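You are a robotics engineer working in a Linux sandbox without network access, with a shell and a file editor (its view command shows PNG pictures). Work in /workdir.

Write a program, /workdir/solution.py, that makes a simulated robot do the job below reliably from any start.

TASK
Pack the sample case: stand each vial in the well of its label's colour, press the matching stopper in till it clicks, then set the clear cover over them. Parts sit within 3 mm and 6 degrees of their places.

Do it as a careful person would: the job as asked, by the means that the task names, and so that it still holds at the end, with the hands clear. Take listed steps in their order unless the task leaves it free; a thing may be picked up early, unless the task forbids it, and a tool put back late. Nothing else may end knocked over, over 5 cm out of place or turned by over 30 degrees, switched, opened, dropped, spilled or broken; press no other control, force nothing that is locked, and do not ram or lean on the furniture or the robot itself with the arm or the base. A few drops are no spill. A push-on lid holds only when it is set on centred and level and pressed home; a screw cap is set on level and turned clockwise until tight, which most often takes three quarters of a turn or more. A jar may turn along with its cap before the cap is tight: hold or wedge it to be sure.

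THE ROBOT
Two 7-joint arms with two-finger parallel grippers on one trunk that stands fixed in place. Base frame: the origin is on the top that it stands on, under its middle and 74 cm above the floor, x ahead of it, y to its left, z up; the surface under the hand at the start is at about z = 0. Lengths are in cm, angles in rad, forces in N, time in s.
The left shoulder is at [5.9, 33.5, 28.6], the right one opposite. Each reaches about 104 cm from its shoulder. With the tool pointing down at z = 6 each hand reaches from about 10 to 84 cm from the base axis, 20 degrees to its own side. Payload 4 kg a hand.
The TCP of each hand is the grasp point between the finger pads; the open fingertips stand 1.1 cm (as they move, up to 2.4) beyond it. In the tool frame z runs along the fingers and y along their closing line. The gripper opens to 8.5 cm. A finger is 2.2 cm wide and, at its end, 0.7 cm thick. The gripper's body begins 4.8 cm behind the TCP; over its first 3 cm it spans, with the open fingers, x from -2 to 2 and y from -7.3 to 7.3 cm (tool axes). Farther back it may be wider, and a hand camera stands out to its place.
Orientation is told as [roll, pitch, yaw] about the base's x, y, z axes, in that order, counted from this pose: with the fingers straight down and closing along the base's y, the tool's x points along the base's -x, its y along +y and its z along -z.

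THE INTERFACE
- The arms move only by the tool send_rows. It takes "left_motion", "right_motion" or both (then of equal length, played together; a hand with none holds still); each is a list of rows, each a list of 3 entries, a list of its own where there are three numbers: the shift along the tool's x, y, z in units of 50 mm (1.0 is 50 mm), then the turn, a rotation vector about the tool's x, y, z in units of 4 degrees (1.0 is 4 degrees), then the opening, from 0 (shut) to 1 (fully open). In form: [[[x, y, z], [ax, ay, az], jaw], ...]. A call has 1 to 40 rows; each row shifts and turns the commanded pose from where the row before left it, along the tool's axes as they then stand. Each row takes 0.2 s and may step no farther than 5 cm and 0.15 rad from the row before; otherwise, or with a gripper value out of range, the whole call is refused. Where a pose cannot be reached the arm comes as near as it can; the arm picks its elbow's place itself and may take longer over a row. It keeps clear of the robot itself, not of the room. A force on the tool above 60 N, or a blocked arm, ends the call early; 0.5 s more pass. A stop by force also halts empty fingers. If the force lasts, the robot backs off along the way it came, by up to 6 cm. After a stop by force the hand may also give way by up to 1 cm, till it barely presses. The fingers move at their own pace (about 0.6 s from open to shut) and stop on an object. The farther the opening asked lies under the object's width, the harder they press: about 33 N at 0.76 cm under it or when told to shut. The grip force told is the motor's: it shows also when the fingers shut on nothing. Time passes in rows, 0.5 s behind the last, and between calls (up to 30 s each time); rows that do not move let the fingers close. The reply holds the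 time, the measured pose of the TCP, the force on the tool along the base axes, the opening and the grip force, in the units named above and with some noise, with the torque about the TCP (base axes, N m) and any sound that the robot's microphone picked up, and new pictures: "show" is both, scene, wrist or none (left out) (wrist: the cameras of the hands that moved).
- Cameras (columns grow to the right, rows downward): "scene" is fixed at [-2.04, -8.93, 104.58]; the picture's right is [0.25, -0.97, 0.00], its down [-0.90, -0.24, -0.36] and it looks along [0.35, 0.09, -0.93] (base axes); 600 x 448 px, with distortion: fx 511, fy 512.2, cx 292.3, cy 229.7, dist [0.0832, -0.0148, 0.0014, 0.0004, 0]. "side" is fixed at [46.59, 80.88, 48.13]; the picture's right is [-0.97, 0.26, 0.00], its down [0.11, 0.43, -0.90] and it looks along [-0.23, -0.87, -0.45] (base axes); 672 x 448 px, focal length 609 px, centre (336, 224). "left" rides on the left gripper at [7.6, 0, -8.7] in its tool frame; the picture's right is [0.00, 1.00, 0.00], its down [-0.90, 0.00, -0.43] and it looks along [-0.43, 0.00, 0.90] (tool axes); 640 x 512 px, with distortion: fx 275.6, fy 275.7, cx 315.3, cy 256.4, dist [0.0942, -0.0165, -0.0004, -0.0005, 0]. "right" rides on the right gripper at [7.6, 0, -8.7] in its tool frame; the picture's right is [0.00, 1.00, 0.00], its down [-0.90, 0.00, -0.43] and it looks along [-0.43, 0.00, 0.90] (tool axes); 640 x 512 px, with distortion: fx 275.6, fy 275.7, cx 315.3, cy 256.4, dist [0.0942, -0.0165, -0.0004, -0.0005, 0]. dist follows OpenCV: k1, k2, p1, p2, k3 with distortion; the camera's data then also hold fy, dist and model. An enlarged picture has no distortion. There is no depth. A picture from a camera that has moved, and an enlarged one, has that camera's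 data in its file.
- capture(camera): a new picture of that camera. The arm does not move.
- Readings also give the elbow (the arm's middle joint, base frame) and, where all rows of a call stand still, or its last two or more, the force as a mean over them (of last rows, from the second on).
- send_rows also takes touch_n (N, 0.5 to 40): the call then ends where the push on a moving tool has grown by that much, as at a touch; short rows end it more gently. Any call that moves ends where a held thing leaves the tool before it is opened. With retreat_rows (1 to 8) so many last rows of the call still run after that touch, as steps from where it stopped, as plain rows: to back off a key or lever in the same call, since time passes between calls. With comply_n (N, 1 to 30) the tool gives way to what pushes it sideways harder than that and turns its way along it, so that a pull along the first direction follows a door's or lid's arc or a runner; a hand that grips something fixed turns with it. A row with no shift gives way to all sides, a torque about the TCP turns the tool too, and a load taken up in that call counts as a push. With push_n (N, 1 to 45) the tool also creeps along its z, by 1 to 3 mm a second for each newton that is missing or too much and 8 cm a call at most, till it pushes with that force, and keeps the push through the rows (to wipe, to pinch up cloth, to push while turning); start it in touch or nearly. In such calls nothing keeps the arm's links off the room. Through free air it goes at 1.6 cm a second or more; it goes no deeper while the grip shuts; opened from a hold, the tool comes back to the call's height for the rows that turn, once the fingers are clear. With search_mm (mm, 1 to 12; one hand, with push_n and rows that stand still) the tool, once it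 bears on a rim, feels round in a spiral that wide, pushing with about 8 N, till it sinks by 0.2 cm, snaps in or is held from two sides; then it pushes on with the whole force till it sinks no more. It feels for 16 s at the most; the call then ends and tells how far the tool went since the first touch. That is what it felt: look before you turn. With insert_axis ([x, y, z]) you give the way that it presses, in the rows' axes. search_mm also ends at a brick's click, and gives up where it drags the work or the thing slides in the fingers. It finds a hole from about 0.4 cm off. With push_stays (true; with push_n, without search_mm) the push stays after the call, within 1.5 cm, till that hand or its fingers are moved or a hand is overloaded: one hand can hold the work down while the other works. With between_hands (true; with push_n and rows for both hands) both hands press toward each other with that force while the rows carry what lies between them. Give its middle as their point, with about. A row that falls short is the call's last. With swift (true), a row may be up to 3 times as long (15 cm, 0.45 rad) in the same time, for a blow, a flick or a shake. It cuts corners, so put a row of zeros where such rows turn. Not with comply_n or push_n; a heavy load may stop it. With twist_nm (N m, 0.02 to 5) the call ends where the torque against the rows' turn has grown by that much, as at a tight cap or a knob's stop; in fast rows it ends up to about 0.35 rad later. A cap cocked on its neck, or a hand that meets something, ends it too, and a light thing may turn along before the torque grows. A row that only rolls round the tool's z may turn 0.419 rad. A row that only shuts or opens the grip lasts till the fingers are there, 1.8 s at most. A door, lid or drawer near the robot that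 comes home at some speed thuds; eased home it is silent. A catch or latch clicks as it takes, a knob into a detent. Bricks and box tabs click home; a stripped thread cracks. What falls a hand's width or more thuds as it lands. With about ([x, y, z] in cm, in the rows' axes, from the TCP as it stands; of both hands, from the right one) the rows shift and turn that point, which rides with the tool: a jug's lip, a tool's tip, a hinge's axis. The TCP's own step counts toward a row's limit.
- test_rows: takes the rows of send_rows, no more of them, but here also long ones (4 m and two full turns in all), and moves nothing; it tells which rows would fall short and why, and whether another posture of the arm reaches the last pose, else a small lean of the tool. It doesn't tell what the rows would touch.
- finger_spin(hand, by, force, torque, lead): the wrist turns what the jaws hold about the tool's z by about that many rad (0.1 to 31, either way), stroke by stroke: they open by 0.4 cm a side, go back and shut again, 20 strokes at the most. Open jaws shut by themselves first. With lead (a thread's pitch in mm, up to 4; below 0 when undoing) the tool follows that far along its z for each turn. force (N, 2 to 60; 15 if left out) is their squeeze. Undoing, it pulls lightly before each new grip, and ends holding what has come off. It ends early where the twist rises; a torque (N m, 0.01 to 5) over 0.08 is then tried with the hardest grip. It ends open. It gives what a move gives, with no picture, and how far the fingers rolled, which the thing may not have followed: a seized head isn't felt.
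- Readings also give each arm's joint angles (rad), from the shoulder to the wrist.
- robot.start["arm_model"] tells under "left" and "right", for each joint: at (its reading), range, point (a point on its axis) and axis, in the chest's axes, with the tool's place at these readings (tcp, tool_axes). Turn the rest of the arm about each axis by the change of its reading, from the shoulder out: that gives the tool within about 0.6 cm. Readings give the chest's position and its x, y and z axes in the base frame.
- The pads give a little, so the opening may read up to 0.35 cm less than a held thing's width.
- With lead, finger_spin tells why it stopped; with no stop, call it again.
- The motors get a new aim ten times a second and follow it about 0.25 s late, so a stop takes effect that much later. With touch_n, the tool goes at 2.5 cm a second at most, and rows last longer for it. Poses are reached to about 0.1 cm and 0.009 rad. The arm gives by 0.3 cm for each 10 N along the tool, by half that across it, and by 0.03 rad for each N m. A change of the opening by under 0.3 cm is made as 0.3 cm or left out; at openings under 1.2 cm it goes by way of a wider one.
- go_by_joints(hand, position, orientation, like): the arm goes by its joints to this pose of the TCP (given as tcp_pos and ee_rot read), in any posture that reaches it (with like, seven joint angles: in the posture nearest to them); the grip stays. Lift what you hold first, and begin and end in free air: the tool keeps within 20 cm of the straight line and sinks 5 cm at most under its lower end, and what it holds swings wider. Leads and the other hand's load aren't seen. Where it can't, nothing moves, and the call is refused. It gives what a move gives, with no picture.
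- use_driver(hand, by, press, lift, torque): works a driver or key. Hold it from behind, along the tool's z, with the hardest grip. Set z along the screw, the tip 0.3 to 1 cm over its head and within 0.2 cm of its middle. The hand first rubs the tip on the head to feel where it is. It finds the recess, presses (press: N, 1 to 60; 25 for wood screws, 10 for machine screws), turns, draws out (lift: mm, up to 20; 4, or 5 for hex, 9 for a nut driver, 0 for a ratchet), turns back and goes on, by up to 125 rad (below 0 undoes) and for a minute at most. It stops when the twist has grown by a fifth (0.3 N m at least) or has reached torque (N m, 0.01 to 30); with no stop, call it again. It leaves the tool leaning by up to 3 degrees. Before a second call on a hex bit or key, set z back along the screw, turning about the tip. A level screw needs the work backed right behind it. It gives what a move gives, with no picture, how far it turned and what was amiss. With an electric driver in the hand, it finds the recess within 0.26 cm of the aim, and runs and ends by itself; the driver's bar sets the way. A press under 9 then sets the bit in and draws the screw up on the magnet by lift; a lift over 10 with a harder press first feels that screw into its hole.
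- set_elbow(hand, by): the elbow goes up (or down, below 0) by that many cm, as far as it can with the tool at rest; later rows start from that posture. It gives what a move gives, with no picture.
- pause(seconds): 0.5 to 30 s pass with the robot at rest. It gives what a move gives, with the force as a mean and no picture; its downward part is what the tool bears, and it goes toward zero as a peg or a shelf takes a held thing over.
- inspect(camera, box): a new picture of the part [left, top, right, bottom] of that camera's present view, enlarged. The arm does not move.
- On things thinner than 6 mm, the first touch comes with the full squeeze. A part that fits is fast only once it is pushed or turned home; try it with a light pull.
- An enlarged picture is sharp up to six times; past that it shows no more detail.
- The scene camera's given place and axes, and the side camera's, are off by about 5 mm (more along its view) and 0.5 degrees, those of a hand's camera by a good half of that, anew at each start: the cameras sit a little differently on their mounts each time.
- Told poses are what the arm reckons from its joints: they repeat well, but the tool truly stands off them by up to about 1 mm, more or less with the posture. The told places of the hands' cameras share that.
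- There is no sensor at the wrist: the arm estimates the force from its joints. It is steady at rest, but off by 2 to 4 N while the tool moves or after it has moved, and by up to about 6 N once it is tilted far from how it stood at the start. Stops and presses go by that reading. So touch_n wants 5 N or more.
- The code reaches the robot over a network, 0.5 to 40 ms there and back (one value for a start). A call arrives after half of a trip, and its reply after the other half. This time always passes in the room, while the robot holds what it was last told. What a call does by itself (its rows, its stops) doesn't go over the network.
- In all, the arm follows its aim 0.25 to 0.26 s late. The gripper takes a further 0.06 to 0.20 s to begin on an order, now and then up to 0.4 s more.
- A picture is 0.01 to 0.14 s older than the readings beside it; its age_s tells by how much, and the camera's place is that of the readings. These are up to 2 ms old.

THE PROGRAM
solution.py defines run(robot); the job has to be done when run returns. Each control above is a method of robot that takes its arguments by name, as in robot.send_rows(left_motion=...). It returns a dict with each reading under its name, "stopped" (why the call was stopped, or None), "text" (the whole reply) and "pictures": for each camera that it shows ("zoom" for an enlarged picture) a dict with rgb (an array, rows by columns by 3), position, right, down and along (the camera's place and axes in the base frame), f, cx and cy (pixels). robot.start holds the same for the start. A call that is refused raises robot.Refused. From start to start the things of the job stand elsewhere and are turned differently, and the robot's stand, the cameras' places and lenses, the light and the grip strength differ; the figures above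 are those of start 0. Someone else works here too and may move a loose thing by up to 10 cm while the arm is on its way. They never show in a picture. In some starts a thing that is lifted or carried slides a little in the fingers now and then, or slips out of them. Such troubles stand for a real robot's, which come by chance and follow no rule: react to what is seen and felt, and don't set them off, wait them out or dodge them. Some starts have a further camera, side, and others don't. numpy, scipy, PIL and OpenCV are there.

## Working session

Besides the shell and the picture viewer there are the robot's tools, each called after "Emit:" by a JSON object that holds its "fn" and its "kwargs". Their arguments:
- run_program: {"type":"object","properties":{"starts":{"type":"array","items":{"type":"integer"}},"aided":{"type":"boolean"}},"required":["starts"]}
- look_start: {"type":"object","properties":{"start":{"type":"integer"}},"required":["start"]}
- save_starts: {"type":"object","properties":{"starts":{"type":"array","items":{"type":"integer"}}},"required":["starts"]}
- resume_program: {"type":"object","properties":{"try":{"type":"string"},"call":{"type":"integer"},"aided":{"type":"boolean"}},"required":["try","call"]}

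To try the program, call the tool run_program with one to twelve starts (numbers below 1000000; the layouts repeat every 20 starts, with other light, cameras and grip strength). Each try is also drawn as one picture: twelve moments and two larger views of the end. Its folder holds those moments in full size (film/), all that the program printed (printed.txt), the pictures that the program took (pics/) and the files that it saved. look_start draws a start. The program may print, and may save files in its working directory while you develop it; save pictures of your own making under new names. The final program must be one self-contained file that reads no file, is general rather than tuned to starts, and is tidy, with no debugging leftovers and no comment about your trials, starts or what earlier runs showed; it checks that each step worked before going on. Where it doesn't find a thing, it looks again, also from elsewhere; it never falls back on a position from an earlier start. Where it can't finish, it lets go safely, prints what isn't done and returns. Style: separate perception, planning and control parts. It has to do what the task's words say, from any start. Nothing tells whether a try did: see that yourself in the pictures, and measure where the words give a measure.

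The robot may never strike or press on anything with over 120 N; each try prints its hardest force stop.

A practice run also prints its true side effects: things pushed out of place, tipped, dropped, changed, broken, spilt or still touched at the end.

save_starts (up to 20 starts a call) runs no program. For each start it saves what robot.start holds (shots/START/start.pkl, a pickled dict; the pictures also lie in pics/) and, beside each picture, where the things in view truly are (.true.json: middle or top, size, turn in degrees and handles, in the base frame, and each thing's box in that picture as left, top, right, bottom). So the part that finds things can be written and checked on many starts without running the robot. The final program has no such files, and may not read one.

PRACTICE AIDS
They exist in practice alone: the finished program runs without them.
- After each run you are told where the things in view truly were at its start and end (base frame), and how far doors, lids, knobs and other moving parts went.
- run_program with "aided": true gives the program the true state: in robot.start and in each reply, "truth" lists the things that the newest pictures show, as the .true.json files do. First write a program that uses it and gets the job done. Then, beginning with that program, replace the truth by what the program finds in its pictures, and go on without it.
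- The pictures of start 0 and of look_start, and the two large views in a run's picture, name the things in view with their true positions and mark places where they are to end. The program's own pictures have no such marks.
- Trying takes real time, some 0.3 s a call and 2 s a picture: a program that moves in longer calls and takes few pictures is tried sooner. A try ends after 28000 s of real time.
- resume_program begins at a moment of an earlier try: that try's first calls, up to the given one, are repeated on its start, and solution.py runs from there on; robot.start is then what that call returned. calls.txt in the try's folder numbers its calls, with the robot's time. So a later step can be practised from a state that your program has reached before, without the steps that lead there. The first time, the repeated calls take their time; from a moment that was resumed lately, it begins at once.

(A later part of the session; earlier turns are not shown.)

```bash
cd /workdir; cat dev/parts/30_plan.py
```

```text
# ======================================================================================
# Planning: what stands where, and which poses and routes keep clear of it
# ======================================================================================

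CRUISE_FLOOR = 10.4       # while travelling, hand and load stay above this: higher than any part stands
TRAY_RIM = 1.15           # and the fingertips go no lower than this, where they can help it
WALL_GAP = 17.0           # no wall is this near to a part
LONGEST_ROW, WIDEST_TURN = 4.4, 0.135

TABLE = np.array([(x, y, STOPPER_HEIGHT) for x in np.arange(-8, 61, 3.0) for y in np.arange(-75, 76, 3.0)])
KINDS = {"vial": COLOURS, "stopper": COLOURS, "cover": ("clear",)}       # in the order of packing


@dataclass(eq=False)
class Part:
    kind: str
    frame: Frame              # where it is; for a part in the hand, where it was taken from
    evidence: list            # its colour misfits in each look at it
    colour: str = "clear"
    clicked: bool = False

    def __str__(self):
        return f"{self.colour} {self.kind}"

    @property
    def fallen(self):
        return self.kind != "cover" and self.frame.axis[2] < 0.97

    @property
    def misfits(self):
        return np.median(np.minimum(self.evidence, 30.0), axis=0)


class Scene:
    """What is known of the case and its parts."""

    def __init__(self, shoulders, hands):
        self.stand = stand_solids([shoulder[:2] for shoulder in shoulders])
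        self.case = None
        self.wells = None
        self.loose, self.packed = [], []
        self.attempts = Counter()                                  # by each part's name
        self.bare = np.zeros(len(TABLE), bool)                     # where the table has been seen to be flat
        self.bounds = np.array([(-7.0, -55.0), (59.0, 55.0)])      # where a hand is clear of the walls
        self.widen(hands, 8.0)

    def widen(self, places, margin):
        places = np.array(places).reshape(-1, 3)[:, :2]
        corners = np.concatenate([self.bounds, places - margin, places + margin])
        self.bounds = np.array([corners.min(0), corners.max(0)])

    def add(self, part):
        self.loose.append(part)
        self.widen([part.frame.p], WALL_GAP)

    def wanted(self, kind):
        """The colours of this kind that are not packed yet."""
        return [c for c in KINDS[kind] if not any((part.kind, part.colour) == (kind, c) for part in self.packed)]

    def named(self, kind):
        """Share out the wanted colours among the loose parts of a kind; gives those that got one that fits."""
        parts, colours = [part for part in self.loose if part.kind == kind], self.wanted(kind)
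        if kind == "cover" or not parts:
            return parts[:len(colours)]
        misfits = np.array([part.misfits[[COLOURS.index(colour) for colour in colours]] for part in parts])
        named = []
        for row, column in zip(*linear_sum_assignment(misfits)):
            parts[row].colour = colours[column]
            named += [parts[row]] * bool(misfits[row, column] < 2 * WRONG_COLOUR)
        return named

    def unfound(self, kind):
        """The colours of this kind that are neither packed nor known to stand about."""
        found = [part.colour for part in self.named(kind)]
        return [colour for colour in self.wanted(kind) if colour not in found]

    def forget_unnamed(self, kind):
        named = self.named(kind)
        self.loose = [part for part in self.loose if part.kind != kind or part in named]

    def ready_for(self, part):
        """Whether all is packed that has to go in before this part."""
        if part.kind == "cover":
            return not self.wanted("stopper")
        return part.kind == "vial" or part.colour not in self.wanted("vial")

    def seat(self, part):
        """The part's frame when it is packed."""
        if part.kind == "cover":
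            return raised(self.case, CASE_LEDGE)
        height = CASE_LEDGE + (VIAL_HEIGHT - PLUG_HEIGHT if part.kind == "stopper" else 0.0)
        return Frame(well_centres(self.case, height)[self.wells[part.colour]])

    def contents(self):
        return [(part.kind, self.case.inverse() @ part.frame) for part in self.packed if part.kind != "cover"]

    def move_case(self, case):
        self.case = case
        for part in self.packed:
            part.frame = self.seat(part)

    def case_solids(self):
        """The case with all that is packed."""
        return [] if self.case is None else part_solids("case", self.case) + solids_of(self.packed)

    def floor(self, places):
        """The height of what a fallen part would rest on at these places."""
        height = np.full(places.shape[:-1], TRAY_FLOOR / 2)
        tops = [(self.case, CASE_SIZE)] + [(part.frame, COVER_SIZE) for part in self.loose if part.kind == "cover"]
        for frame, size in tops:
            height[(np.abs(frame.local(places)[..., :2]) < np.array(size[:2]) / 2).all(-1)] = frame.p[2] + size[2]
        return height

    def behind_stand(self, view):
        """The view with the robot's stand blanked."""
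        return view.without(self.stand, above=STOPPER_HEIGHT + 0.8)

    def space(self, but=None, further=()):
        loose = solids_of(part for part in self.loose if part is not but)
        return Space(self.stand + self.case_solids() + loose + list(further), self.bounds)


def solids_of(parts):
    return [solid for part in parts for solid in part_solids(part.kind, part.frame)]


def tool_frame(position, yaw, tilt=0.0):
    return Frame(position, turned(yaw, tilt) @ TOOL_DOWN)


def tilt_of(tool):
    return np.arctan2(-tool.axis @ heading(tool.yaw), -tool.axis[2])


def raised(frame, by):
    return Frame(frame.p + by * UP, frame.R)


def straight(start, goal, step=3.0):
    """Frames along the straight way from start to goal."""
    turn = Rotation.from_matrix(goal.R @ start.R.T).as_rotvec()
    count = int(max(np.linalg.norm(goal.p - start.p) / step, np.linalg.norm(turn) / WIDEST_TURN)) + 1
    return [Frame(start.p + share * (goal.p - start.p), Rotation.from_rotvec(share * turn).as_matrix() @ start.R)
            for share in np.linspace(0, 1, count + 1)[1:]]


@lru_cache(maxsize=None)
def hand_skin(opening):
    """Points on the hand, in the tool's frame."""
    tool = Frame((0, 0, 0))
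    solids = finger_solids(tool, opening) + housing_solids(tool)
    return np.concatenate([solid.skin(np.clip(solid.half.max() / 2, 0.75, 2.4)) for solid in solids])


def load_skin(kind, grip):
    return np.concatenate([solid.skin(1.2) for solid in part_solids(kind, grip_frame(grip))])


class Space:
    """The room that is left for one hand."""

    def __init__(self, solids, bounds):
        self.solids = solids
        self.low, self.high = bounds

    def clearance(self, tool, skin):
        """The least distance from these points of the tool to anything, up to 3 cm."""
        points = tool.place(skin)
        low, high = points.min(0), points.max(0)
        least = min(3.0, *(low[:2] - self.low), *(self.high - high[:2]))
        for solid in self.solids:
            gap = np.linalg.norm(solid.frame.p - np.clip(solid.frame.p, low, high)) - np.linalg.norm(solid.half)
            if gap < least:
                least = min(least, solid.distance(points).min())
        return least

    def in_sight(self, eye, point):
        ray = point + np.arange(2.0, 14.0, 0.7)[:, None] * unit(eye - point)
        return all(solid.distance(ray).min() > 0.7 for solid in self.solids)


class Reach:
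    """One arm's workspace, told by the wrist's bearing and distance from the shoulder.

    The twist is the tool's yaw less that bearing; the last joint is in mid-range at a twist of pi.
    """

    def __init__(self, shoulder):
        self.shoulder = np.array(shoulder, float)

    def bearing(self, point):
        return np.arctan2(point[1] - self.shoulder[1], point[0] - self.shoulder[0])

    def polar(self, tool, twist_near=np.pi):
        wrist = tool.p - WRIST * tool.axis
        bearing = self.bearing(wrist)
        twist = twist_near + wrap(tool.yaw - bearing - twist_near)
        return np.array([bearing, np.linalg.norm((wrist - self.shoulder)[:2]), tool.p[2], twist, tilt_of(tool)])

    def tool(self, bearing, distance, height, twist, tilt):
        tool = tool_frame((0, 0, 0), bearing + twist, tilt)
        position = self.shoulder + distance * heading(bearing) + WRIST * tool.axis
        return Frame((*position[:2], height), tool.R)

    def lean(self, tool):
        """The upper arm's angle from the vertical, with the elbow at its highest."""
        wrist = tool.p - WRIST * tool.axis - self.shoulder
        stretch = np.linalg.norm(wrist)
        inner = (UPPER_ARM ** 2 + stretch ** 2 - FOREARM ** 2) / (2 * UPPER_ARM * stretch)
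        return np.arccos(wrist[2] / stretch) - np.arccos(min(inner, 1.0))

    def holds(self, tool):
        bearing, distance, _, twist, _ = self.polar(tool)
        stretch = np.linalg.norm(tool.p - WRIST * tool.axis - self.shoulder)
        return abs(bearing) < 2.2 and distance > 20 and 25.3 < stretch < 69 and abs(twist - np.pi) < 2.35

    def arc(self, start, end):
        """Frames from one set of polar values to another, spaced as widely as rows may be."""
        frames = [self.tool(*q) for q in np.linspace(start, end, 9)]
        steps = [a.inverse() @ b for a, b in zip(frames, frames[1:])]
        rows = max(max(np.linalg.norm(step.p) / LONGEST_ROW, Rotation.from_matrix(step.R).magnitude() / WIDEST_TURN)
                   for step in steps)
        return [self.tool(*q) for q in np.linspace(start, end, int(8 * rows) + 2)[1:]]

    def routes(self, start, twist, goal, skin, space):
        """Clear ways up, round the shoulder and down to the goal: the plain and low ones first.

        A way that is not plain does its swing, its stretch or its twist before or after the rest.
        """
        sag = max(-(skin @ frame.R[2]).min() for frame in (start, goal))
        lowest = max(CRUISE_FLOOR + sag, min(start.p[2], goal.p[2]))
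        needed = min(0.8, space.clearance(start, skin) - 0.1, space.clearance(goal, skin) - 0.1)
        for swing, stretch, turn in sorted(product((0.5, 0, 1), repeat=3), key=lambda shares: -shares.count(0.5)):
            for level in lowest + np.array([0.0, 2.0, 5.0, 11.0]):
                first, last = (raised(frame, max(level - frame.p[2], 0.0)) for frame in (start, goal))
                ends = self.polar(first, twist), self.polar(last)
                via = ends[0] + (ends[1] - ends[0]) * (swing, stretch, 0.5, turn, turn)
                middle = [self.arc(*ends)] if swing == stretch == turn else [self.arc(ends[0], via), self.arc(via, ends[1])]
                legs = [straight(start, first), *middle, straight(last, goal)]
                if all(space.clearance(frame, skin) > needed for leg in legs for frame in leg):
                    yield [frame for leg in legs for frame in (leg + leg[-1:] if len(leg) > 1 else leg)]
                    break


YAWS = np.arange(0, 2 * np.pi, np.pi / 18)


def grasp_pose(part, yaw, tilt):
    """The tool's frame with the pads on the part."""
    point = part.frame.place(GRIP_HEIGHTS[part.kind] * UP)
    if part.fallen:
        return pickup_pose(part, point, yaw, tilt)
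    depth = {"vial": 1.0, "stopper": 0.35, "cover": 0.6}[part.kind]
    if part.kind == "stopper":
        point[2] = max(TRAY_RIM + 0.5 * abs(np.sin(tilt)), part.frame.p[2] + PLUG_HEIGHT + 0.2) + depth
    tool = tool_frame(point, yaw, tilt)
    return Frame(point - (FINGERTIP - depth) * tool.axis, tool.R)


def pickup_pose(part, point, yaw, tilt):
    """The same for a fallen part: the fingertips' lower corner goes down beside it, nearly to the table."""
    underside = min(solid.skin(0.5)[:, 2].min() for solid in part_solids(part.kind, part.frame))
    back = 1.1 * np.cos(tilt) - 0.35 * abs(np.sin(tilt))
    back *= 1 - 0.8 * abs(part.frame.axis[2]) * bool(tilt)
    side = -1.0 if tilt < 0 else 1.0
    corner = np.append(point[:2], max(point[2] - 1.05, underside + 0.2)) + side * back * heading(yaw)
    axes = tool_frame(corner, yaw, tilt).R
    return Frame(corner - axes @ (-1.1 * side, 0.0, FINGERTIP), axes)


def seating_pose(seat, grip, yaw, lean=0.0):
    """The tool's frame, at this yaw, that puts the held part's foot at the seat, upright or with this lean."""
    return Frame(seat.p, turned(yaw, lean) @ turned(grip[4])) @ grip_frame(grip).inverse()


def rank_poses(poses, reach, twist, space, extra_cost):
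    """The poses that the arm reaches with its hand clear, the best first, each with its cost."""
    ranked, skin = [], hand_skin(WORK_OPENING)
    for tool in filter(reach.holds, poses):
        clearance = min(space.clearance(tool, skin), tool.place(skin[skin[:, 2] < -3])[:, 2].min() - TRAY_RIM)
        if clearance > 0.05:
            new_twist = reach.polar(tool)[3]
            cost = 4 * max(0.9 - clearance, 0) + 0.1 * abs(new_twist - twist) + 0.05 * (new_twist - np.pi) ** 2
            ranked.append((cost + extra_cost(tool), tool))
    return sorted(ranked, key=lambda entry: entry[0])


def rank_grasps(part, reach, twist, space):
    """Ways to take a part: straight from above if there is room, else with the tool leaning."""
    if part.fallen:
        return rank_pickups(part, reach, twist, space)
    ranked = []
    for lean in (0.0, 0.15, 0.3, 0.45, 0.6, 0.75):
        if ranked and ranked[0][0] < 5 * lean + 0.5:
            break
        yaws = part.frame.yaw + np.arange(4) * np.pi / 2 if part.kind == "cover" else YAWS
        poses = [grasp_pose(part, yaw, tilt) for yaw in yaws for tilt in {lean, -lean}]
        ranked += rank_poses(poses, reach, twist, space, lambda tool: 5 * lean)
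        ranked.sort(key=lambda entry: entry[0])
    return ranked


def resting_lean(grip):
    """The lean with which a held part can be set down: upright if possible, else on its side or on its head."""
    return -np.sign(grip[3]) * next(lean for lean in (0.0, np.pi / 2, np.pi) if abs(grip[3]) - lean < 1.06)


def rank_pickups(part, reach, twist, space):
    """Ways to take a fallen part. A tool that leans toward its top can turn it up by a right angle."""
    def work_left(tool):
        return 1.5 + 2.0 * abs(resting_lean(grip_between(tool, part.frame))) + 0.5 * (tilt_of(tool) < -0.1)

    axis = part.frame.axis
    yaws = YAWS[::2] if axis[2] < -0.97 else np.arctan2(axis[1], axis[0]) + np.array([0, np.pi])
    poses = [grasp_pose(part, yaw, tilt) for yaw in yaws for tilt in (0.95, 0.8, -0.62, 0.0)]
    return rank_poses(poses, reach, twist, space, work_left)


def rank_restings(part, grip, spots, reach, twist, space):
    """Ways to set a fallen part down at a free spot, as far upright as can be and handy to take again."""
    def handiness(tool):
        ways = rank_grasps(Part(part.kind, tool @ grip_frame(grip), []), reach, twist, space) if lean else [(0.0,)]
        return ways[0][0] if ways else 20.0

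    lean, ring = resting_lean(grip), level_circles(UP, (2.0, 4.0), 12)[0]
    spots = [spot for spot in spots * (1, 1, 0) if 16 < spot[0] < 48 and space.clearance(Frame(spot), ring) > 1.5]
    spots.sort(key=lambda spot: np.linalg.norm(spot - part.frame.p) + abs(spot[0] - 30))
    poses = []
    for spot, yaw in product(spots[:24:2], YAWS[::3]):
        axis = turned(yaw, lean)[:, 2]
        middle = spot + (TRAY_FLOOR + resting_height(part.kind, axis)) * UP
        poses.append(seating_pose(about(part.kind, middle, axis), grip, yaw, lean))
    return rank_poses(poses, reach, twist, space, handiness)


def rank_seatings(kind, seat, grip, case, reach, twist, space):
    """Ways to seat the held part; those are better that bring the camera over the case."""
    def poor_view(tool):
        return 0.06 * np.linalg.norm((tool.place(CAMERA_SEAT) - case.p)[:2])

    yaws = seat.yaw - grip[4] + np.array([0, np.pi]) if kind == "cover" else YAWS
    return rank_poses([seating_pose(seat, grip, yaw) for yaw in yaws], reach, twist, space, poor_view)


def rank_presses(top, reach, twist, space):
    """Ways to set the shut fingertips on a point."""
    return rank_poses([tool_frame(top + FINGERTIP * UP, yaw) for yaw in YAWS], reach, twist, space, lambda tool: 0.0)


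def viewpoints(reach, target, twist, height, slant=0.25):
    """Poses that show the target from a camera at this height, those nearest to this twist first."""
    for tilt, change in product((0.0, -0.25, -0.5), (0.0, 0.4, -0.4, 0.8, -0.8)):
        yaw = reach.bearing(target) + twist + change
        eye = np.append(target[:2], height) - height * np.tan(max(slant, 0.25 - 0.8 * tilt)) * heading(yaw)
        tool = tool_frame(eye, yaw, tilt)
        tool = Frame(eye - tool.R @ CAMERA_SEAT, tool.R)
        if reach.holds(tool):
            yield tool


def lookouts(reach):
    """Poses all over an arm's workspace from which to look at the table."""
    grid = product(np.arange(-1.9, 2.0, 0.32), (26.5, 36, 47), (21.0,), np.linspace(0.9, 5.4, 7), (0.0, -0.45))
    return [tool for tool in (reach.tool(*q) for q in grid) if reach.holds(tool)]


def slants_in(view):
    """How slantwise a view shows each point of TABLE; not a number where it doesn't show well."""
    rays = view.camera.p - TABLE
    slants = rays[:, :2] / rays[:, 2:]
    shows = view.sees(level_circles(TABLE, (1.5,), 4)[0]).all(1) & (np.linalg.norm(slants, axis=1) < 1.05)
    return np.where(shows[:, None], slants, np.nan)


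class Search:
    """Keeps account of the sides from which the table round a focus has been seen."""

    def __init__(self, focus, spread):
        self.worth = self._round(focus, spread)
        self.seen = []

    @staticmethod
    def _round(place, spread):
        return np.exp(-0.5 * (np.linalg.norm(TABLE[:, :2] - place[:2], axis=1) / spread) ** 2)

    def _fresh(self, slants):
        fresh = np.isfinite(slants[..., 0])
        for seen in self.seen:
            fresh &= ~(np.linalg.norm(slants - seen, axis=-1) < 0.4)
        return fresh

    def note(self, view):
        slants = slants_in(view)
        self.worth = self.worth * np.where(self._fresh(slants), 0.45, 1.0)
        self.seen.append(slants)

    def gains(self, slants, leads):
        """What views with these slants are worth; more if they show the places where something was sighted."""
        return self._fresh(slants) @ sum((4 * self._round(lead, 2.0) for lead in leads), self.worth)
```

```bash
cd /workdir; cat dev/parts/40_control.py
```

```text
# ======================================================================================
# Control: the arms, their grippers and their cameras
# ======================================================================================

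TOUCH = 8.0               # N: ends a guarded move


class Setback(Exception):
    """A step did not go as planned."""


class Rig:
    """The robot and its latest readings."""

    def __init__(self, robot):
        self.robot = robot
        self.readings = robot.start
        self.arms = {side: Arm(self, side) for side in ("left", "right")}

    def move(self, control, **orders):
        try:
            self.readings = getattr(self.robot, control)(**orders)
        except self.robot.Refused as refusal:
            raise Setback(f"a move was refused ({refusal})") from refusal
        return self.readings

    def other(self, arm):
        return self.arms["right" if arm.side == "left" else "left"]


class Arm:
    """One arm. Every move starts from the measured pose, so that errors don't add up."""

    def __init__(self, rig, side):
        self.rig, self.side = rig, side
        self.sign = 1 if side == "left" else -1
        start = rig.robot.start
        self.reach = Reach(np.add(start["arm_model"][side]["point"][0], start["chest position"]) * (1, 1, 0)
                           + start["chest position"][2] * UP)
        self.jaw = self.opening
        self.mount = Frame((0, 0, 0))
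        self.white = None
        self.parked = False
        self.load, self.grip = None, None
        self.first_view = View(start["pictures"][side]).without(finger_solids(self.tool, FULL_OPENING))
        self.camera_seat = self.tool.inverse() @ self.first_view.camera

    def _reading(self, name):
        return self.rig.readings[f"{self.side}_{name}"]

    @property
    def tool(self):
        axes = Rotation.from_euler("xyz", self._reading("ee_rot")).as_matrix() @ TOOL_DOWN
        return Frame(self._reading("tcp_pos"), axes)

    @property
    def opening(self):
        return self._reading("opening")

    @property
    def twist(self):
        return self.reach.polar(self.tool, np.pi - self.sign * self._reading("joint angles")[6])[3]

    @property
    def elbow_astray(self):
        return abs(self._reading("joint angles")[2]) > 0.5

    def grips(self, kind):
        return -0.4 < self.opening - GRIP_WIDTHS[kind] < 0.25

    def solids(self):
        return finger_solids(self.tool, self.opening) + housing_solids(self.tool)

    def skin(self):
        """Points on the hand and its load, in the tool's frame."""
        hand = hand_skin(round(max(self.opening, self.jaw), 1))
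        return hand if self.load is None else np.concatenate([hand, load_skin(self.load.kind, self.grip)])

    def _rows(self, path):
        rows, jaw = [], float(np.clip(self.jaw / FULL_OPENING, 0, 1))
        for before, after in zip([self.tool] + path, path):
            step = before.inverse() @ after
            turn = Rotation.from_matrix(step.R).as_rotvec(degrees=True)
            rows.append([(step.p / 5).tolist(), (turn / 4).tolist(), jaw])
        return rows

    def _send(self, rows, **options):
        self.parked = False
        return self.rig.move("send_rows", **{f"{self.side}_motion": rows}, **options)

    def can_follow(self, path):
        sparse = [path[i] for i in np.unique(np.linspace(0, len(path) - 1, 40).round().astype(int))]
        try:
            reply = self.rig.robot.test_rows(**{f"{self.side}_motion": self._rows(sparse)})
        except self.rig.robot.Refused:
            return False
        return not any("fall short" in key for key in reply)

    def follow(self, path):
        """Move through free air. The last step is kept short, so that the arm arrives exactly."""
        before, goal = ([self.tool] + path)[-2:]
        near = straight(goal, before, 0.3)[0] if np.linalg.norm(goal.p - before.p) > 0.4 else goal
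        rows = self._rows(path[:-1] + [near, goal, goal])
        for first in range(0, len(rows), 40):
            if self._send(rows[first:first + 40])["stopped"]:
                raise Setback(f"the {self.side} arm was stopped on its way")
        if np.linalg.norm(self.tool.p - goal.p) > 2.0:
            raise Setback(f"the {self.side} arm fell short")

    def rise(self, by):
        if by > 0.2:
            self.follow(straight(self.tool, raised(self.tool, by), 2.0))

    def right_elbow(self):
        """Bring the elbow back over the line from shoulder to wrist; it strays as the arm swings about."""
        like = np.array(self._reading("joint angles"))
        bearing = self.reach.polar(self.tool)[0]
        like[[0, 1, 2, 4, 6]] = -self.sign * bearing, self.reach.lean(self.tool), 0, 0, self.sign * (np.pi - self.twist)
        self.rig.move("go_by_joints", hand=self.side, position=self._reading("tcp_pos"),
                      orientation=self._reading("ee_rot"), like=like.tolist())

    def lower(self, goal):
        """Line up above the goal, then go straight down to it or to a touch. Tells how far above it the hand ends."""
        above = raised(goal, max(self.tool.p[2] - goal.p[2] - 0.3, 0.0))
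        rows = self._rows(straight(self.tool, above, 0.5) + straight(above, goal, 0.5))
        for first in range(0, len(rows), 40):
            if self._send(rows[first:first + 40], touch_n=TOUCH)["stopped"]:
                break
        return self.tool.p[2] - goal.p[2]

    def set_jaw(self, opening):
        self.jaw = opening
        self._send(self._rows([self.tool] * 3))

    def push(self, force, search_mm=None):
        """Press straight down with this force; with search_mm, feel round for the way in first. Tells of a click."""
        options = {"search_mm": search_mm} if search_mm else {}
        if abs(tilt_of(self.tool)) > 0.05:
            options["insert_axis"] = (-UP @ self.tool.R).tolist()
        heard = str(self._send(self._rows([self.tool] * 5), push_n=force, **options).get("heard"))
        return "snap" in heard or "click" in heard

    def unload(self):
        """Note that the part leaves the hand, and where."""
        if self.load is not None:
            self.load.frame = self.tool @ grip_frame(self.grip)
        self.load = None

    def _view(self, picture, scale=1.0):
        view = View(picture, scale)
        view.camera = view.camera @ self.mount
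        if self.white is not None:
            view.white = self.white
        return view

    def foresee(self, pose):
        """A view that tells what would be in sight from a pose."""
        view = copy(self.first_view)
        view.camera = pose @ self.camera_seat
        return view

    def look(self):
        """A view from the hand's camera, with both hands blanked."""
        view = self._view(self.rig.robot.capture(camera=self.side)["pictures"][self.side])
        return view.without(finger_solids(self.tool, self.opening) + self.rig.other(self).solids())

    def look_closely(self, point):
        """An enlarged view of a point, shrunk again to lessen the grain."""
        middle = np.clip(self.foresee(self.tool).project(point), (76, 61), (563, 450)).round()
        reply = self.rig.robot.inspect(camera=self.side, box=[int(v) for v in (*(middle - (75, 60)), *(middle + (75, 60)))])
        return self._view(reply["pictures"]["zoom"], 0.42).without(finger_solids(self.tool, self.opening))

    def look_at_fingers(self):
        """An enlarged view of what lies between the fingers."""
        reply = self.rig.robot.inspect(camera=self.side, box=[225, 215, 405, 359])
        return self._view(reply["pictures"]["zoom"]).without(finger_solids(self.tool, self.opening + 0.1), 1)


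class Pilot:
    """Takes the hands from place to place, one at a time and clear of all that is known."""

    def __init__(self, rig, scene):
        self.rig, self.scene = rig, scene

    def travel(self, arm, poses, hover=0.0):
        """Go to the first of the poses that the arm can get to, or to this height above it; gives that pose."""
        self.park(self.rig.other(arm))
        return self._travel(arm, poses, hover)

    def park(self, arm):
        if not arm.parked:
            spot = (42.0, 42.0 * arm.sign, 28.0)
            twists = sorted((np.pi, np.pi + 0.9, np.pi - 0.9), key=lambda twist: abs(twist - arm.twist))
            self._travel(arm, [tool_frame(spot, arm.reach.bearing(spot) + twist) for twist in twists], 0.0)
            arm.parked = True

    def _travel(self, arm, poses, hover):
        space = self.scene.space(further=self.rig.other(arm).solids())
        self._mind_elbow(arm, space)
        skin = arm.skin()
        clear = (pose for pose in poses if space.clearance(raised(pose, hover), skin) > 0.05)
        for pose in islice(clear, 12):
            goal = raised(pose, hover)
            for path in islice(arm.reach.routes(arm.tool, arm.twist, goal, skin, space), 2):
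                if arm.can_follow(path + straight(goal, pose)):
                    arm.follow(path)
                    return pose
        raise Setback(f"the {arm.side} arm found no way")

    @staticmethod
    def _mind_elbow(arm, space):
        climb = max(17.0 - arm.tool.p[2], 0.0)
        if arm.elbow_astray and arm.load is None and space.clearance(raised(arm.tool, climb), arm.skin()) > 2.5:
            arm.rise(climb)
            print("  elbow", arm.side, arm._reading("joint angles"), arm._reading("elbow"), arm.tool.p)  # dev
            with suppress(Setback):
                arm.right_elbow()
            print("     ->", arm.side, arm._reading("joint angles"), arm._reading("elbow"), arm.tool.p)  # dev

    def look_from(self, arm, poses, closely_at=None):
        if arm.load is None:
            arm.jaw = FULL_OPENING
        self.travel(arm, poses)
        return self.scene.behind_stand(arm.look() if closely_at is None else arm.look_closely(closely_at))

    def look_at(self, arm, target, twist, height):
        return self.look_from(arm, viewpoints(arm.reach, target, twist, height))
```

```bash
cd /workdir; cat dev/parts/50_task.py; cat dev/build.py
```

```text
# ======================================================================================
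# The task: find everything, then pack the vials, the stoppers and the cover
# ======================================================================================

HOME_SIDES = {"vial": "left", "stopper": "right", "cover": "right"}
TWISTS = (3.1, 1.5, 4.7)                                         # for looks at one place from three sides
FETCH_HOVERS = {"vial": 7.0, "stopper": 9.0, "cover": 4.5}       # above the grasp, for a first look
SEAT_HOVERS = {"vial": 6.3, "stopper": 2.4, "cover": 7.6}        # above the seat, for the last look
SEATED = 0.45                                                    # a part that stops higher than this is not in
ATTEMPTS = 9                                                     # at each part


def attempt(step, tries=3):
    """Carry out a step, starting it afresh after a setback."""
    for _ in range(tries - 1):
        try:
            return step()
        except Setback as setback:
            print(f"Trying again: {setback}.")
    return step()


class Scout:
    """Moves the cameras about and keeps the scene up to date."""

    def __init__(self, rig, scene, pilot):
        self.rig, self.scene, self.pilot = rig, scene, pilot
        self.lookouts = {arm: lookouts(arm.reach) for arm in rig.arms.values()}
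        self.slants = {arm: np.float32([slants_in(scene.behind_stand(arm.foresee(pose))) for pose in poses])
                       for arm, poses in self.lookouts.items()}

    def explore(self):
        self.scene.move_case(self.find_case())
        for side in ("right", "left"):
            arm = self.rig.arms[side]
            views = attempt(lambda: self.calibrate(arm))
            self.survey([kind for kind in KINDS if HOME_SIDES[kind] == side], [arm] * 14, self.home(arm), 18.0, views)

    def home(self, arm):
        """The middle of the parts on this arm's side of the case."""
        return self.scene.case.p + (0.0, 28.0 * arm.sign, 0.0)

    def find_case(self):
        """Find the case roughly, in the scene camera or else from the hands."""
        def views():
            yield View(self.rig.robot.start["pictures"]["scene"]), 70
            for arm in self.rig.arms.values():
                self.pilot.park(arm)
            yield View(self.rig.robot.capture(camera="scene")["pictures"]["scene"]), 70
            for arm, twist in product(self.rig.arms.values(), TWISTS):
                yield self.pilot.look_at(arm, np.array([32.0, 0.0]), twist, 34), 40

        for view, reach in views():
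            case, match = search_case(view, reach)
            if match > 0.6:
                return case
        raise Setback("the case was not found")

    def calibrate(self, arm):
        """Learn the hand camera's mount and its white, and the wells' colours, from three looks at the case."""
        scene = self.scene
        twists = sorted((1.1, 2.6, 4.1) if arm.sign > 0 else (5.2, 3.7, 2.2), reverse=arm.twist > np.pi)
        views = [self.pilot.look_at(arm, scene.case.p, twist, height) for twist, height in zip(twists, (24, 30, 24))]
        cases = [search_case(view, 30, scene.case.yaw)[0] for view in views]
        scene.move_case(cases[-1])
        mount, case = calibrate(views, cases)
        for view in views:
            view.camera = view.camera @ mount
        white, wells = read_rings(views, case)
        print("calibration", arm.side, mount.p.round(2), case.p.round(2), round(case.yaw, 3), [round(float(view.match(*case_outline(case))), 2) for view in views], white, wells and list(map(int, wells.values())))  # dev
        if min(view.match(*case_outline(case)) for view in views) < 0.6 or wells is None:
            raise Setback("the views of the case disagree")
        arm.mount, arm.white, scene.wells = mount, white, wells
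        note(arm.side, mount.p, mount.R, white)  # dev
        scene.move_case(case)
        for view in views:
            view.white = white
        return views

    def sweep(self, arms, focus, spread, views=(), leads=list):
        """Yields these views, then one for each arm listed, from where most shows that is unseen round focus."""
        search = Search(focus, spread)

        def more_views():
            for arm in arms:
                order = np.argsort(-search.gains(self.slants[arm], leads()))
                with suppress(Setback):
                    yield self.pilot.look_from(arm, (self.lookouts[arm][index] for index in order))
                    print("  look", arm.side, arm.tool.p.round(), round(arm.twist, 1), round(tilt_of(arm.tool), 2), len(leads()))  # dev

        for view in chain(views, more_views()):
            search.note(view)
            self.scene.bare |= np.isfinite(slants_in(view)[:, 0]) & view.is_bare(TABLE * (1, 1, 0), 3.8)
            yield view

    def survey(self, kinds, arms, focus, spread, views=()):
        """Look about for standing parts till all of these kinds are found."""
        scene = self.scene
        survey = Survey([kind for kind in KINDS if scene.unfound(kind)])
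        for view in self.sweep(arms, focus, spread, views, partial(survey.leads, kinds)):
            survey.add(view.without(scene.case_solids()))
            for finding in survey.findings([(part.kind, part.frame) for part in scene.loose]):
                scene.add(Part(*finding))
                p = scene.loose[-1]; print("found", p.kind, p.frame.p.round(2), round(p.frame.yaw, 3), p.evidence and [(COLOURS[i], round(float(p.misfits[i]), 1)) for i in p.misfits.argsort()[:2]])  # dev
            if not any(map(scene.unfound, kinds)):
                return

    def arm_for(self, kind, place):
        home = self.rig.arms[HOME_SIDES[kind]]
        return home if place[1] * home.sign > -15 else self.rig.other(home)

    def seek(self, kind, near=None):
        """Look for one more part of this kind, in any posture: round a place, or else all over the table."""
        scene, home = self.scene, self.rig.arms[HOME_SIDES[kind]]
        if near is None:
            plan = [home] * 14 + [self.rig.other(home)] * 10, self.home(home), 35.0
        else:
            plan = [self.arm_for(kind, near)] * 7, near, 10.0
        if kind == "cover":
            return self.survey([kind], *plan)
        scene.forget_unnamed(kind)
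        missing, examined = scene.unfound(kind), []
        for view in self.sweep(*plan):
            for middle, misfits in islice(self.strays(view, kind, missing, examined), 3):
                examined.append(middle)
                self.examine(kind, middle, misfits)
                if len(scene.unfound(kind)) < len(missing):
                    return

    def strays(self, view, kind, colours, examined):
        """Yields the middle and the colour misfits of what may be a part of these colours that is not known yet."""
        for frame in search_bodies(view, kind, self.scene.floor):
            middle, misfits = frame.place(MIDDLES[kind] * UP), part_misfits(view, kind, frame)
            drum = frame.place(np.mean(DRUMS[kind][1:3]) * UP)
            known = any(in_line(view, drum, part.kind, part.frame) for part in self.scene.loose + self.scene.packed)
            if known or misfits is None or any(np.linalg.norm(middle - place) < 0.7 for place in examined):
                continue
            if min((misfits[COLOURS.index(colour)] for colour in colours), default=np.inf) < 2 * WRONG_COLOUR:
                print("  stray", middle.round(1), frame.axis.round(2), round(body_match(view, kind, frame), 2))  # dev
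                yield middle, misfits

    def examine(self, kind, middle, misfits):
        """Look closely at a place from three sides, and add the part that is there."""
        arm, space, views = self.arm_for(kind, middle), self.scene.space(), []

        def telling(pose):
            eye = pose.place(CAMERA_SEAT)
            fresh = all(unit(eye - middle) @ unit(view.camera.p - middle) < 0.93 for view in views)
            return fresh and space.in_sight(eye, middle)

        for twist in sorted((1.7, 3.1, 4.5), reverse=arm.twist > np.pi):
            with suppress(Setback):
                poses = filter(telling, viewpoints(arm.reach, middle, twist, 22, slant=0.5))
                views.append(self.pilot.look_from(arm, poses, closely_at=middle))
        frame, support = best_posture(views, kind, middle) if views else (None, 0.0)
        print("  examine", len(views), views and (frame.place(MIDDLES[kind] * UP).round(2), frame.axis.round(2)), round(support, 1))  # dev
        if support > LEAST_SUPPORT:
            evidence = [misfits] + [m for m in (part_misfits(view, kind, frame) for view in views) if m is not None]
            part = Part(kind, frame, evidence)
            part.frame = frame if part.fallen else about(kind, frame.place(MIDDLES[kind] * UP), UP)
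            self.scene.add(part)
            print("found", kind, [(COLOURS[i], round(float(part.misfits[i]), 1)) for i in part.misfits.argsort()[:2]])  # dev

    @staticmethod
    def locate(part, views):
        """Find a loose part again, about where it was, in close views; the last of them is new."""
        view = views[-1]
        if part.fallen:
            frame = refine_body(views, part.kind, part.frame)
            print("  relocate", (frame.p - part.frame.p).round(2), frame.axis.round(2), round(body_match(view, part.kind, frame), 2))  # dev
            if body_match(view, part.kind, frame) < 0.35:
                raise Setback(f"the {part} is not where it was")
            part.frame = Frame(part.frame.p + frame.place(MIDDLES[part.kind] * UP)
                               - part.frame.place(MIDDLES[part.kind] * UP), part.frame.R)
            return
        match, foot = (search_standing(view, part.kind, part.frame.p, 1.0, least=0.35) or [(0.0, part.frame.p)])[0]
        shifted = np.linalg.norm(foot - part.frame.p) > 0.6
        if match < (0.6 if shifted else 0.35):
            raise Setback(f"the {part} is not where it was")
        agreeing = [view] if shifted else views
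        foot = refine_standing(agreeing, part.kind, foot)
        print("  locate", foot.round(2), round(match, 2), len(agreeing))  # dev
        part.frame = turn_cover(agreeing, foot) if part.kind == "cover" else Frame(foot)

    def track_case(self, arm, view):
        """Update the case's place from a view, or from higher up if need be; tells how far it had moved."""
        scene, before = self.scene, self.scene.case

        def candidates():
            yield refine_case(view, before, scene.contents())
            yield search_case(view, 30, before.yaw, scene.contents())
            for twist in TWISTS:
                yield search_case(self.pilot.look_at(arm, before.p, twist, 32), 30, before.yaw, scene.contents())

        for case, match in candidates():
            print("  case", case.p.round(2), round(case.yaw, 4), round(float(match), 2))  # dev
            if match > 0.33:
                scene.move_case(case)
                return np.abs(well_centres(case) - well_centres(before)).max()
        raise Setback("the case was not found")

    def sees_seated(self, arm, part):
        """Whether the part shows in its seat, from where the hand is or from elsewhere."""
        def views():
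            yield arm.look()
            for twist in TWISTS:
                yield self.pilot.look_at(arm, self.scene.case.p, twist, 26)

        for view in views():
            self.track_case(arm, view)
            seat = self.scene.seat(part).p
            found = search_standing(view, part.kind, seat, 0.5, least=0.3)
            print("  seated", found and (round(found[0][0], 2), (found[0][1] - seat).round(2)))  # dev
            if found and np.linalg.norm(found[0][1] - seat) < 0.5:
                return True
        return False


class Packer:
    """Fetches the parts and seats them."""

    def __init__(self, robot):
        self.rig = Rig(robot)
        self.arms = list(self.rig.arms.values())
        self.scene = Scene([arm.reach.shoulder for arm in self.arms], [arm.tool.p for arm in self.arms])
        self.pilot = Pilot(self.rig, self.scene)
        self.scout = Scout(self.rig, self.scene, self.pilot)

    # ---------------------------------------------------------------------------------- fetching

    def choose(self, kind):
        """The part to pack next and the ways (cost, arm, pose) to take it, the best first; None if there is none."""
        scene, home = self.scene, self.rig.arms[HOME_SIDES[kind]]
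        parts = [part for part in scene.named(kind) if scene.ready_for(part) and scene.attempts[str(part)] < ATTEMPTS]
        ways = {part: [] for part in sorted(parts, key=lambda part: scene.attempts[str(part)])}
        for (arm, surcharge), part in product(((home, 0.0), (self.rig.other(home), 1.0)), ways):
            ranked = rank_grasps(part, arm.reach, arm.twist, scene.space(but=part))
            ways[part] += [(cost + surcharge + 0.4 * scene.attempts[str(part)], arm, pose) for cost, pose in ranked]
            ways[part].sort(key=lambda way: way[0])
            if ranked and ways[part][0][0] < 1.0:
                return part, ways[part]
        return min(((part, ways[part]) for part in ways if ways[part]), key=lambda entry: entry[1][0][0], default=None)

    def approach(self, part, ways):
        """Bring a hand over the part; gives that arm and its grasp."""
        for arm in dict.fromkeys(arm for _, arm, _ in ways):
            arm.jaw = WORK_OPENING
            with suppress(Setback):
                poses = [pose for _, hand, pose in ways if hand is arm]
                return arm, self.pilot.travel(arm, poses, FETCH_HOVERS[part.kind])
        raise Setback(f"no hand gets to the {part}")

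    def fetch(self, arm, part, grasp):
        """Take the part, looking at it from above and again from close by."""
        scene, views = self.scene, []
        scene.loose.remove(part)
        for gap in (3.0 if part.fallen else HEIGHTS[part.kind] - GRIP_HEIGHTS[part.kind] + 1.7, 0.0):
            views.append(scene.behind_stand(arm.look()))
            yaw_before = part.frame.yaw
            self.scout.locate(part, views)
            turn = wrap(part.frame.yaw - yaw_before, np.pi) if part.kind == "cover" else 0.0
            grasp = grasp_pose(part, grasp.yaw + turn, round(tilt_of(grasp), 3))
            if arm.lower(raised(grasp, gap)) > (0.75 if part.fallen else 0.3):
                raise Setback(f"the hand met something on the way down to the {part}")
        print("  grasp", arm.side, grasp.p.round(2), round(grasp.yaw, 2), round(tilt_of(grasp), 2), round(scene.space().clearance(grasp, hand_skin(WORK_OPENING)), 2), round(arm.tool.p[2] - grasp.p[2], 2))  # dev
        arm.set_jaw(0.0)
        if not arm.grips(part.kind):
            raise Setback(f"the fingers missed the {part}")
        arm.load, arm.grip = part, grip_between(arm.tool, part.frame)
        if not part.fallen:
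            self.measure_grip(arm)

    @staticmethod
    def measure_grip(arm, wide_view=None):
        """Update the grip from an enlarged view; with a wide view, look for a slide first."""
        kind, view = arm.load.kind, arm.look_at_fingers()
        fits = [refine_grip(view, arm.tool, kind, arm.grip)]
        if wide_view and fits[0][1] < 0.52:
            fits.append(refine_grip(view, arm.tool, kind, search_grip(wide_view, arm.tool, kind, arm.grip)))
        print("  grip", arm.opening, arm.grip.round(2), *[((g - arm.grip)[:4].round(2), round(m, 2)) for g, m in fits])  # dev
        grip, match = max(fits, key=lambda entry: entry[1])
        if match > 0.3:
            arm.grip = grip

    # ---------------------------------------------------------------------------------- seating

    def hover_over(self, arm, seat, height):
        ranked = rank_seatings(arm.load.kind, seat, arm.grip, self.scene.case, arm.reach, arm.twist, self.scene.space())
        return self.pilot.travel(arm, [pose for _, pose in ranked], height)

    def line_up(self, arm):
        """Bring the held part over its seat; gives the pose that seats it, as seen from there."""
        scene, part = self.scene, arm.load
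        for _ in range(4):
            pose = self.hover_over(arm, scene.seat(part), SEAT_HOVERS[part.kind])
            if not arm.grips(part.kind):
                raise Setback(f"the {part} slipped out of the hand")
            view = arm.look()
            self.measure_grip(arm, view)
            if part.kind == "cover":
                before = arm.grip  # dev
                arm.grip = refine_cover_grip(view, arm.tool, arm.grip)
                print("  cover", (arm.grip - before).round(3))  # dev
            else:
                view = view.without(part_solids(part.kind, arm.tool @ grip_frame(arm.grip)))
            self.scout.track_case(arm, view)
            yaw = pose.yaw + wrap(scene.case.yaw - arm.grip[4] - pose.yaw, np.pi) * (part.kind == "cover")
            pose = seating_pose(scene.seat(part), arm.grip, yaw)
            step = arm.tool.inverse() @ raised(pose, SEAT_HOVERS[part.kind])
            if np.linalg.norm(step.p) < 0.7 and Rotation.from_matrix(step.R).magnitude() < 0.08:
                return pose
        raise Setback(f"the {part} does not line up with its seat")

    def insert(self, arm):
        """Lower the held part into its seat, feeling for the way in if it lands on the rim."""
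        part = arm.load
        for tries in range(4):
            pose = self.line_up(arm)
            height = arm.lower(raised(pose, -0.6)) - 0.6
            print("  touch", (arm.tool.p - pose.p).round(2), arm._reading("force"))  # dev
            rim = PLUG_HEIGHT if part.kind == "stopper" else CASE_SIZE[2] - CASE_LEDGE
            if SEATED < height < rim + SEATED and (tries > 0 or part.kind == "stopper"):
                part.clicked = arm.push(TOUCH, search_mm=4)
                height = arm.tool.p[2] - pose.p[2]
                print("  search", (arm.tool.p - pose.p).round(2), arm._reading("force"))  # dev
            if not arm.grips(part.kind):
                raise Setback(f"the {part} slipped out of the hand")
            if abs(height) < SEATED + 0.1 * (height < 0):
                return
            arm.rise(SEAT_HOVERS[part.kind] - height)
        raise Setback(f"the {part} would not go in")

    def press(self, arm, part, forces):
        """Press ever harder till the part clicks."""
        for force in forces:
            if not part.clicked:
                part.clicked = arm.push(force)
                print("  push", force, arm.tool.p, arm._reading("force"))  # dev

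    def press_from_above(self, arm, part):
        """Press a stopper that stands in its vial home with the shut fingertips; tells if they felt it there."""
        top = self.scene.seat(part).place((STOPPER_HEIGHT + 0.3) * UP)
        arm.set_jaw(0.0)
        ranked = rank_presses(top, arm.reach, arm.twist, self.scene.space())
        felt = arm.lower(raised(self.pilot.travel(arm, [pose for _, pose in ranked], 2.0), -1.1)) > 0.35
        if felt:
            self.press(arm, part, (26, 33, 40))
        if felt and not part.clicked:
            print(f"No click was heard from the {part}, though it was pressed hard.")
        arm.rise(4.0)
        arm.set_jaw(WORK_OPENING)
        return felt

    def seat(self, arm):
        """Set the held part into its seat and let go."""
        self.insert(arm)
        if arm.load.kind == "stopper":
            self.press(arm, arm.load, (20, 25))
        self.let_go(arm)

    def set_down(self, arm):
        """Put the held part on the table: one that had fallen further upright, any other where it stood."""
        scene, part = self.scene, arm.load
        if part.fallen:
            ranked = rank_restings(part, arm.grip, TABLE[scene.bare], arm.reach, arm.twist, scene.space())
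        else:
            ranked = rank_seatings(part.kind, part.frame, arm.grip, scene.case, arm.reach, arm.twist, scene.space())
        pose = self.pilot.travel(arm, [pose for _, pose in ranked], 2.0)
        short = arm.lower(raised(pose, -1.2))
        print("  set down", pose.p.round(1), round(pose.yaw, 2), round(tilt_of(pose), 2), round(ranked[0][0], 1), round(short - 1.2, 2))  # dev
        self.let_go(arm)

    @staticmethod
    def let_go(arm):
        arm.unload()
        arm.set_jaw(WORK_OPENING)
        arm.rise(5.0)

    # ---------------------------------------------------------------------------------- checks and setbacks

    def is_packed(self, arm, part):
        """Whether a part that has left the hand is in its seat; a stopper is pressed home there if need be."""
        scene = self.scene
        if np.linalg.norm((part.frame.p - scene.seat(part).p)[:2]) > 2.0:
            return False
        scene.packed.append(part)
        scene.move_case(scene.case)
        packed = attempt(lambda: self.scout.sees_seated(arm, part))
        if packed and part.kind == "stopper" and not part.clicked:
            packed = attempt(lambda: self.press_from_above(arm, part))
        if not packed:
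            scene.packed.remove(part)
        return packed

    def clear_hands(self):
        """After a setback: empty hands, above all that stands about."""
        for arm in self.arms:
            if arm.load is not None and arm.grips(arm.load.kind):
                self.set_down(arm)
            arm.unload()
            if arm.jaw < WORK_OPENING:
                arm.set_jaw(WORK_OPENING)
            arm.rise(CRUISE_FLOOR + FINGERTIP - arm.tool.p[2])

    # ---------------------------------------------------------------------------------- the whole job

    def pack(self, kind):
        """Pack all parts of a kind that can be packed."""
        scene = self.scene
        while True:
            choice = self.choose(kind)
            if choice is None and scene.unfound(kind):
                self.scout.seek(kind)
                choice = self.choose(kind)
            if choice is None:
                return
            self.handle(*choice)

    def handle(self, part, ways):
        """Take a part and seat it, or turn it up if it has fallen; then see where it is."""
        scene, arm = self.scene, None
        print(part, self.rig.readings["clock"], round(ways[0][0], 2))  # dev
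        scene.attempts[str(part)] += 1
        try:
            arm, grasp = self.approach(part, ways)
            self.fetch(arm, part, grasp)
            (self.set_down if part.fallen else self.seat)(arm)
        except Setback as setback:
            print(f"Setback: {setback}.")
            attempt(self.clear_hands)
        if part not in scene.loose and not self.is_packed(arm, part):
            self.scout.seek(part.kind, near=part.frame.p)

    def finish(self):
        """Move the hands clear, and tell what is not done."""
        for step in [self.clear_hands] + [partial(self.pilot.park, arm) for arm in self.arms]:
            with suppress(Setback):
                attempt(step)
        undone = [f"{colour} {kind}" for kind in KINDS for colour in self.scene.wanted(kind)]
        print(f"Not done: {', '.join(undone)}." if undone else "Done: the case is packed and covered.")


def run(robot):
    packer = Packer(robot)
    try:
        packer.scout.explore()
        for kind in KINDS:
            packer.pack(kind)
    except Setback as setback:
        print(f"Giving up: {setback}.")
    packer.finish()
import glob,sys,os
d=os.path.dirname(os.path.abspath(__file__))
s=''.join(open(f).read() for f in sorted(glob.glob(d+'/parts/*.py')))
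if sys.argv[1:]==['final']: s=''.join(l for l in s.splitlines(True) if not l.rstrip().endswith('# dev'))
else: s+=open(d+'/recorder.py').read()
open(d+'/../solution.py','w').write(s); print(len(s.splitlines()),'lines')
```

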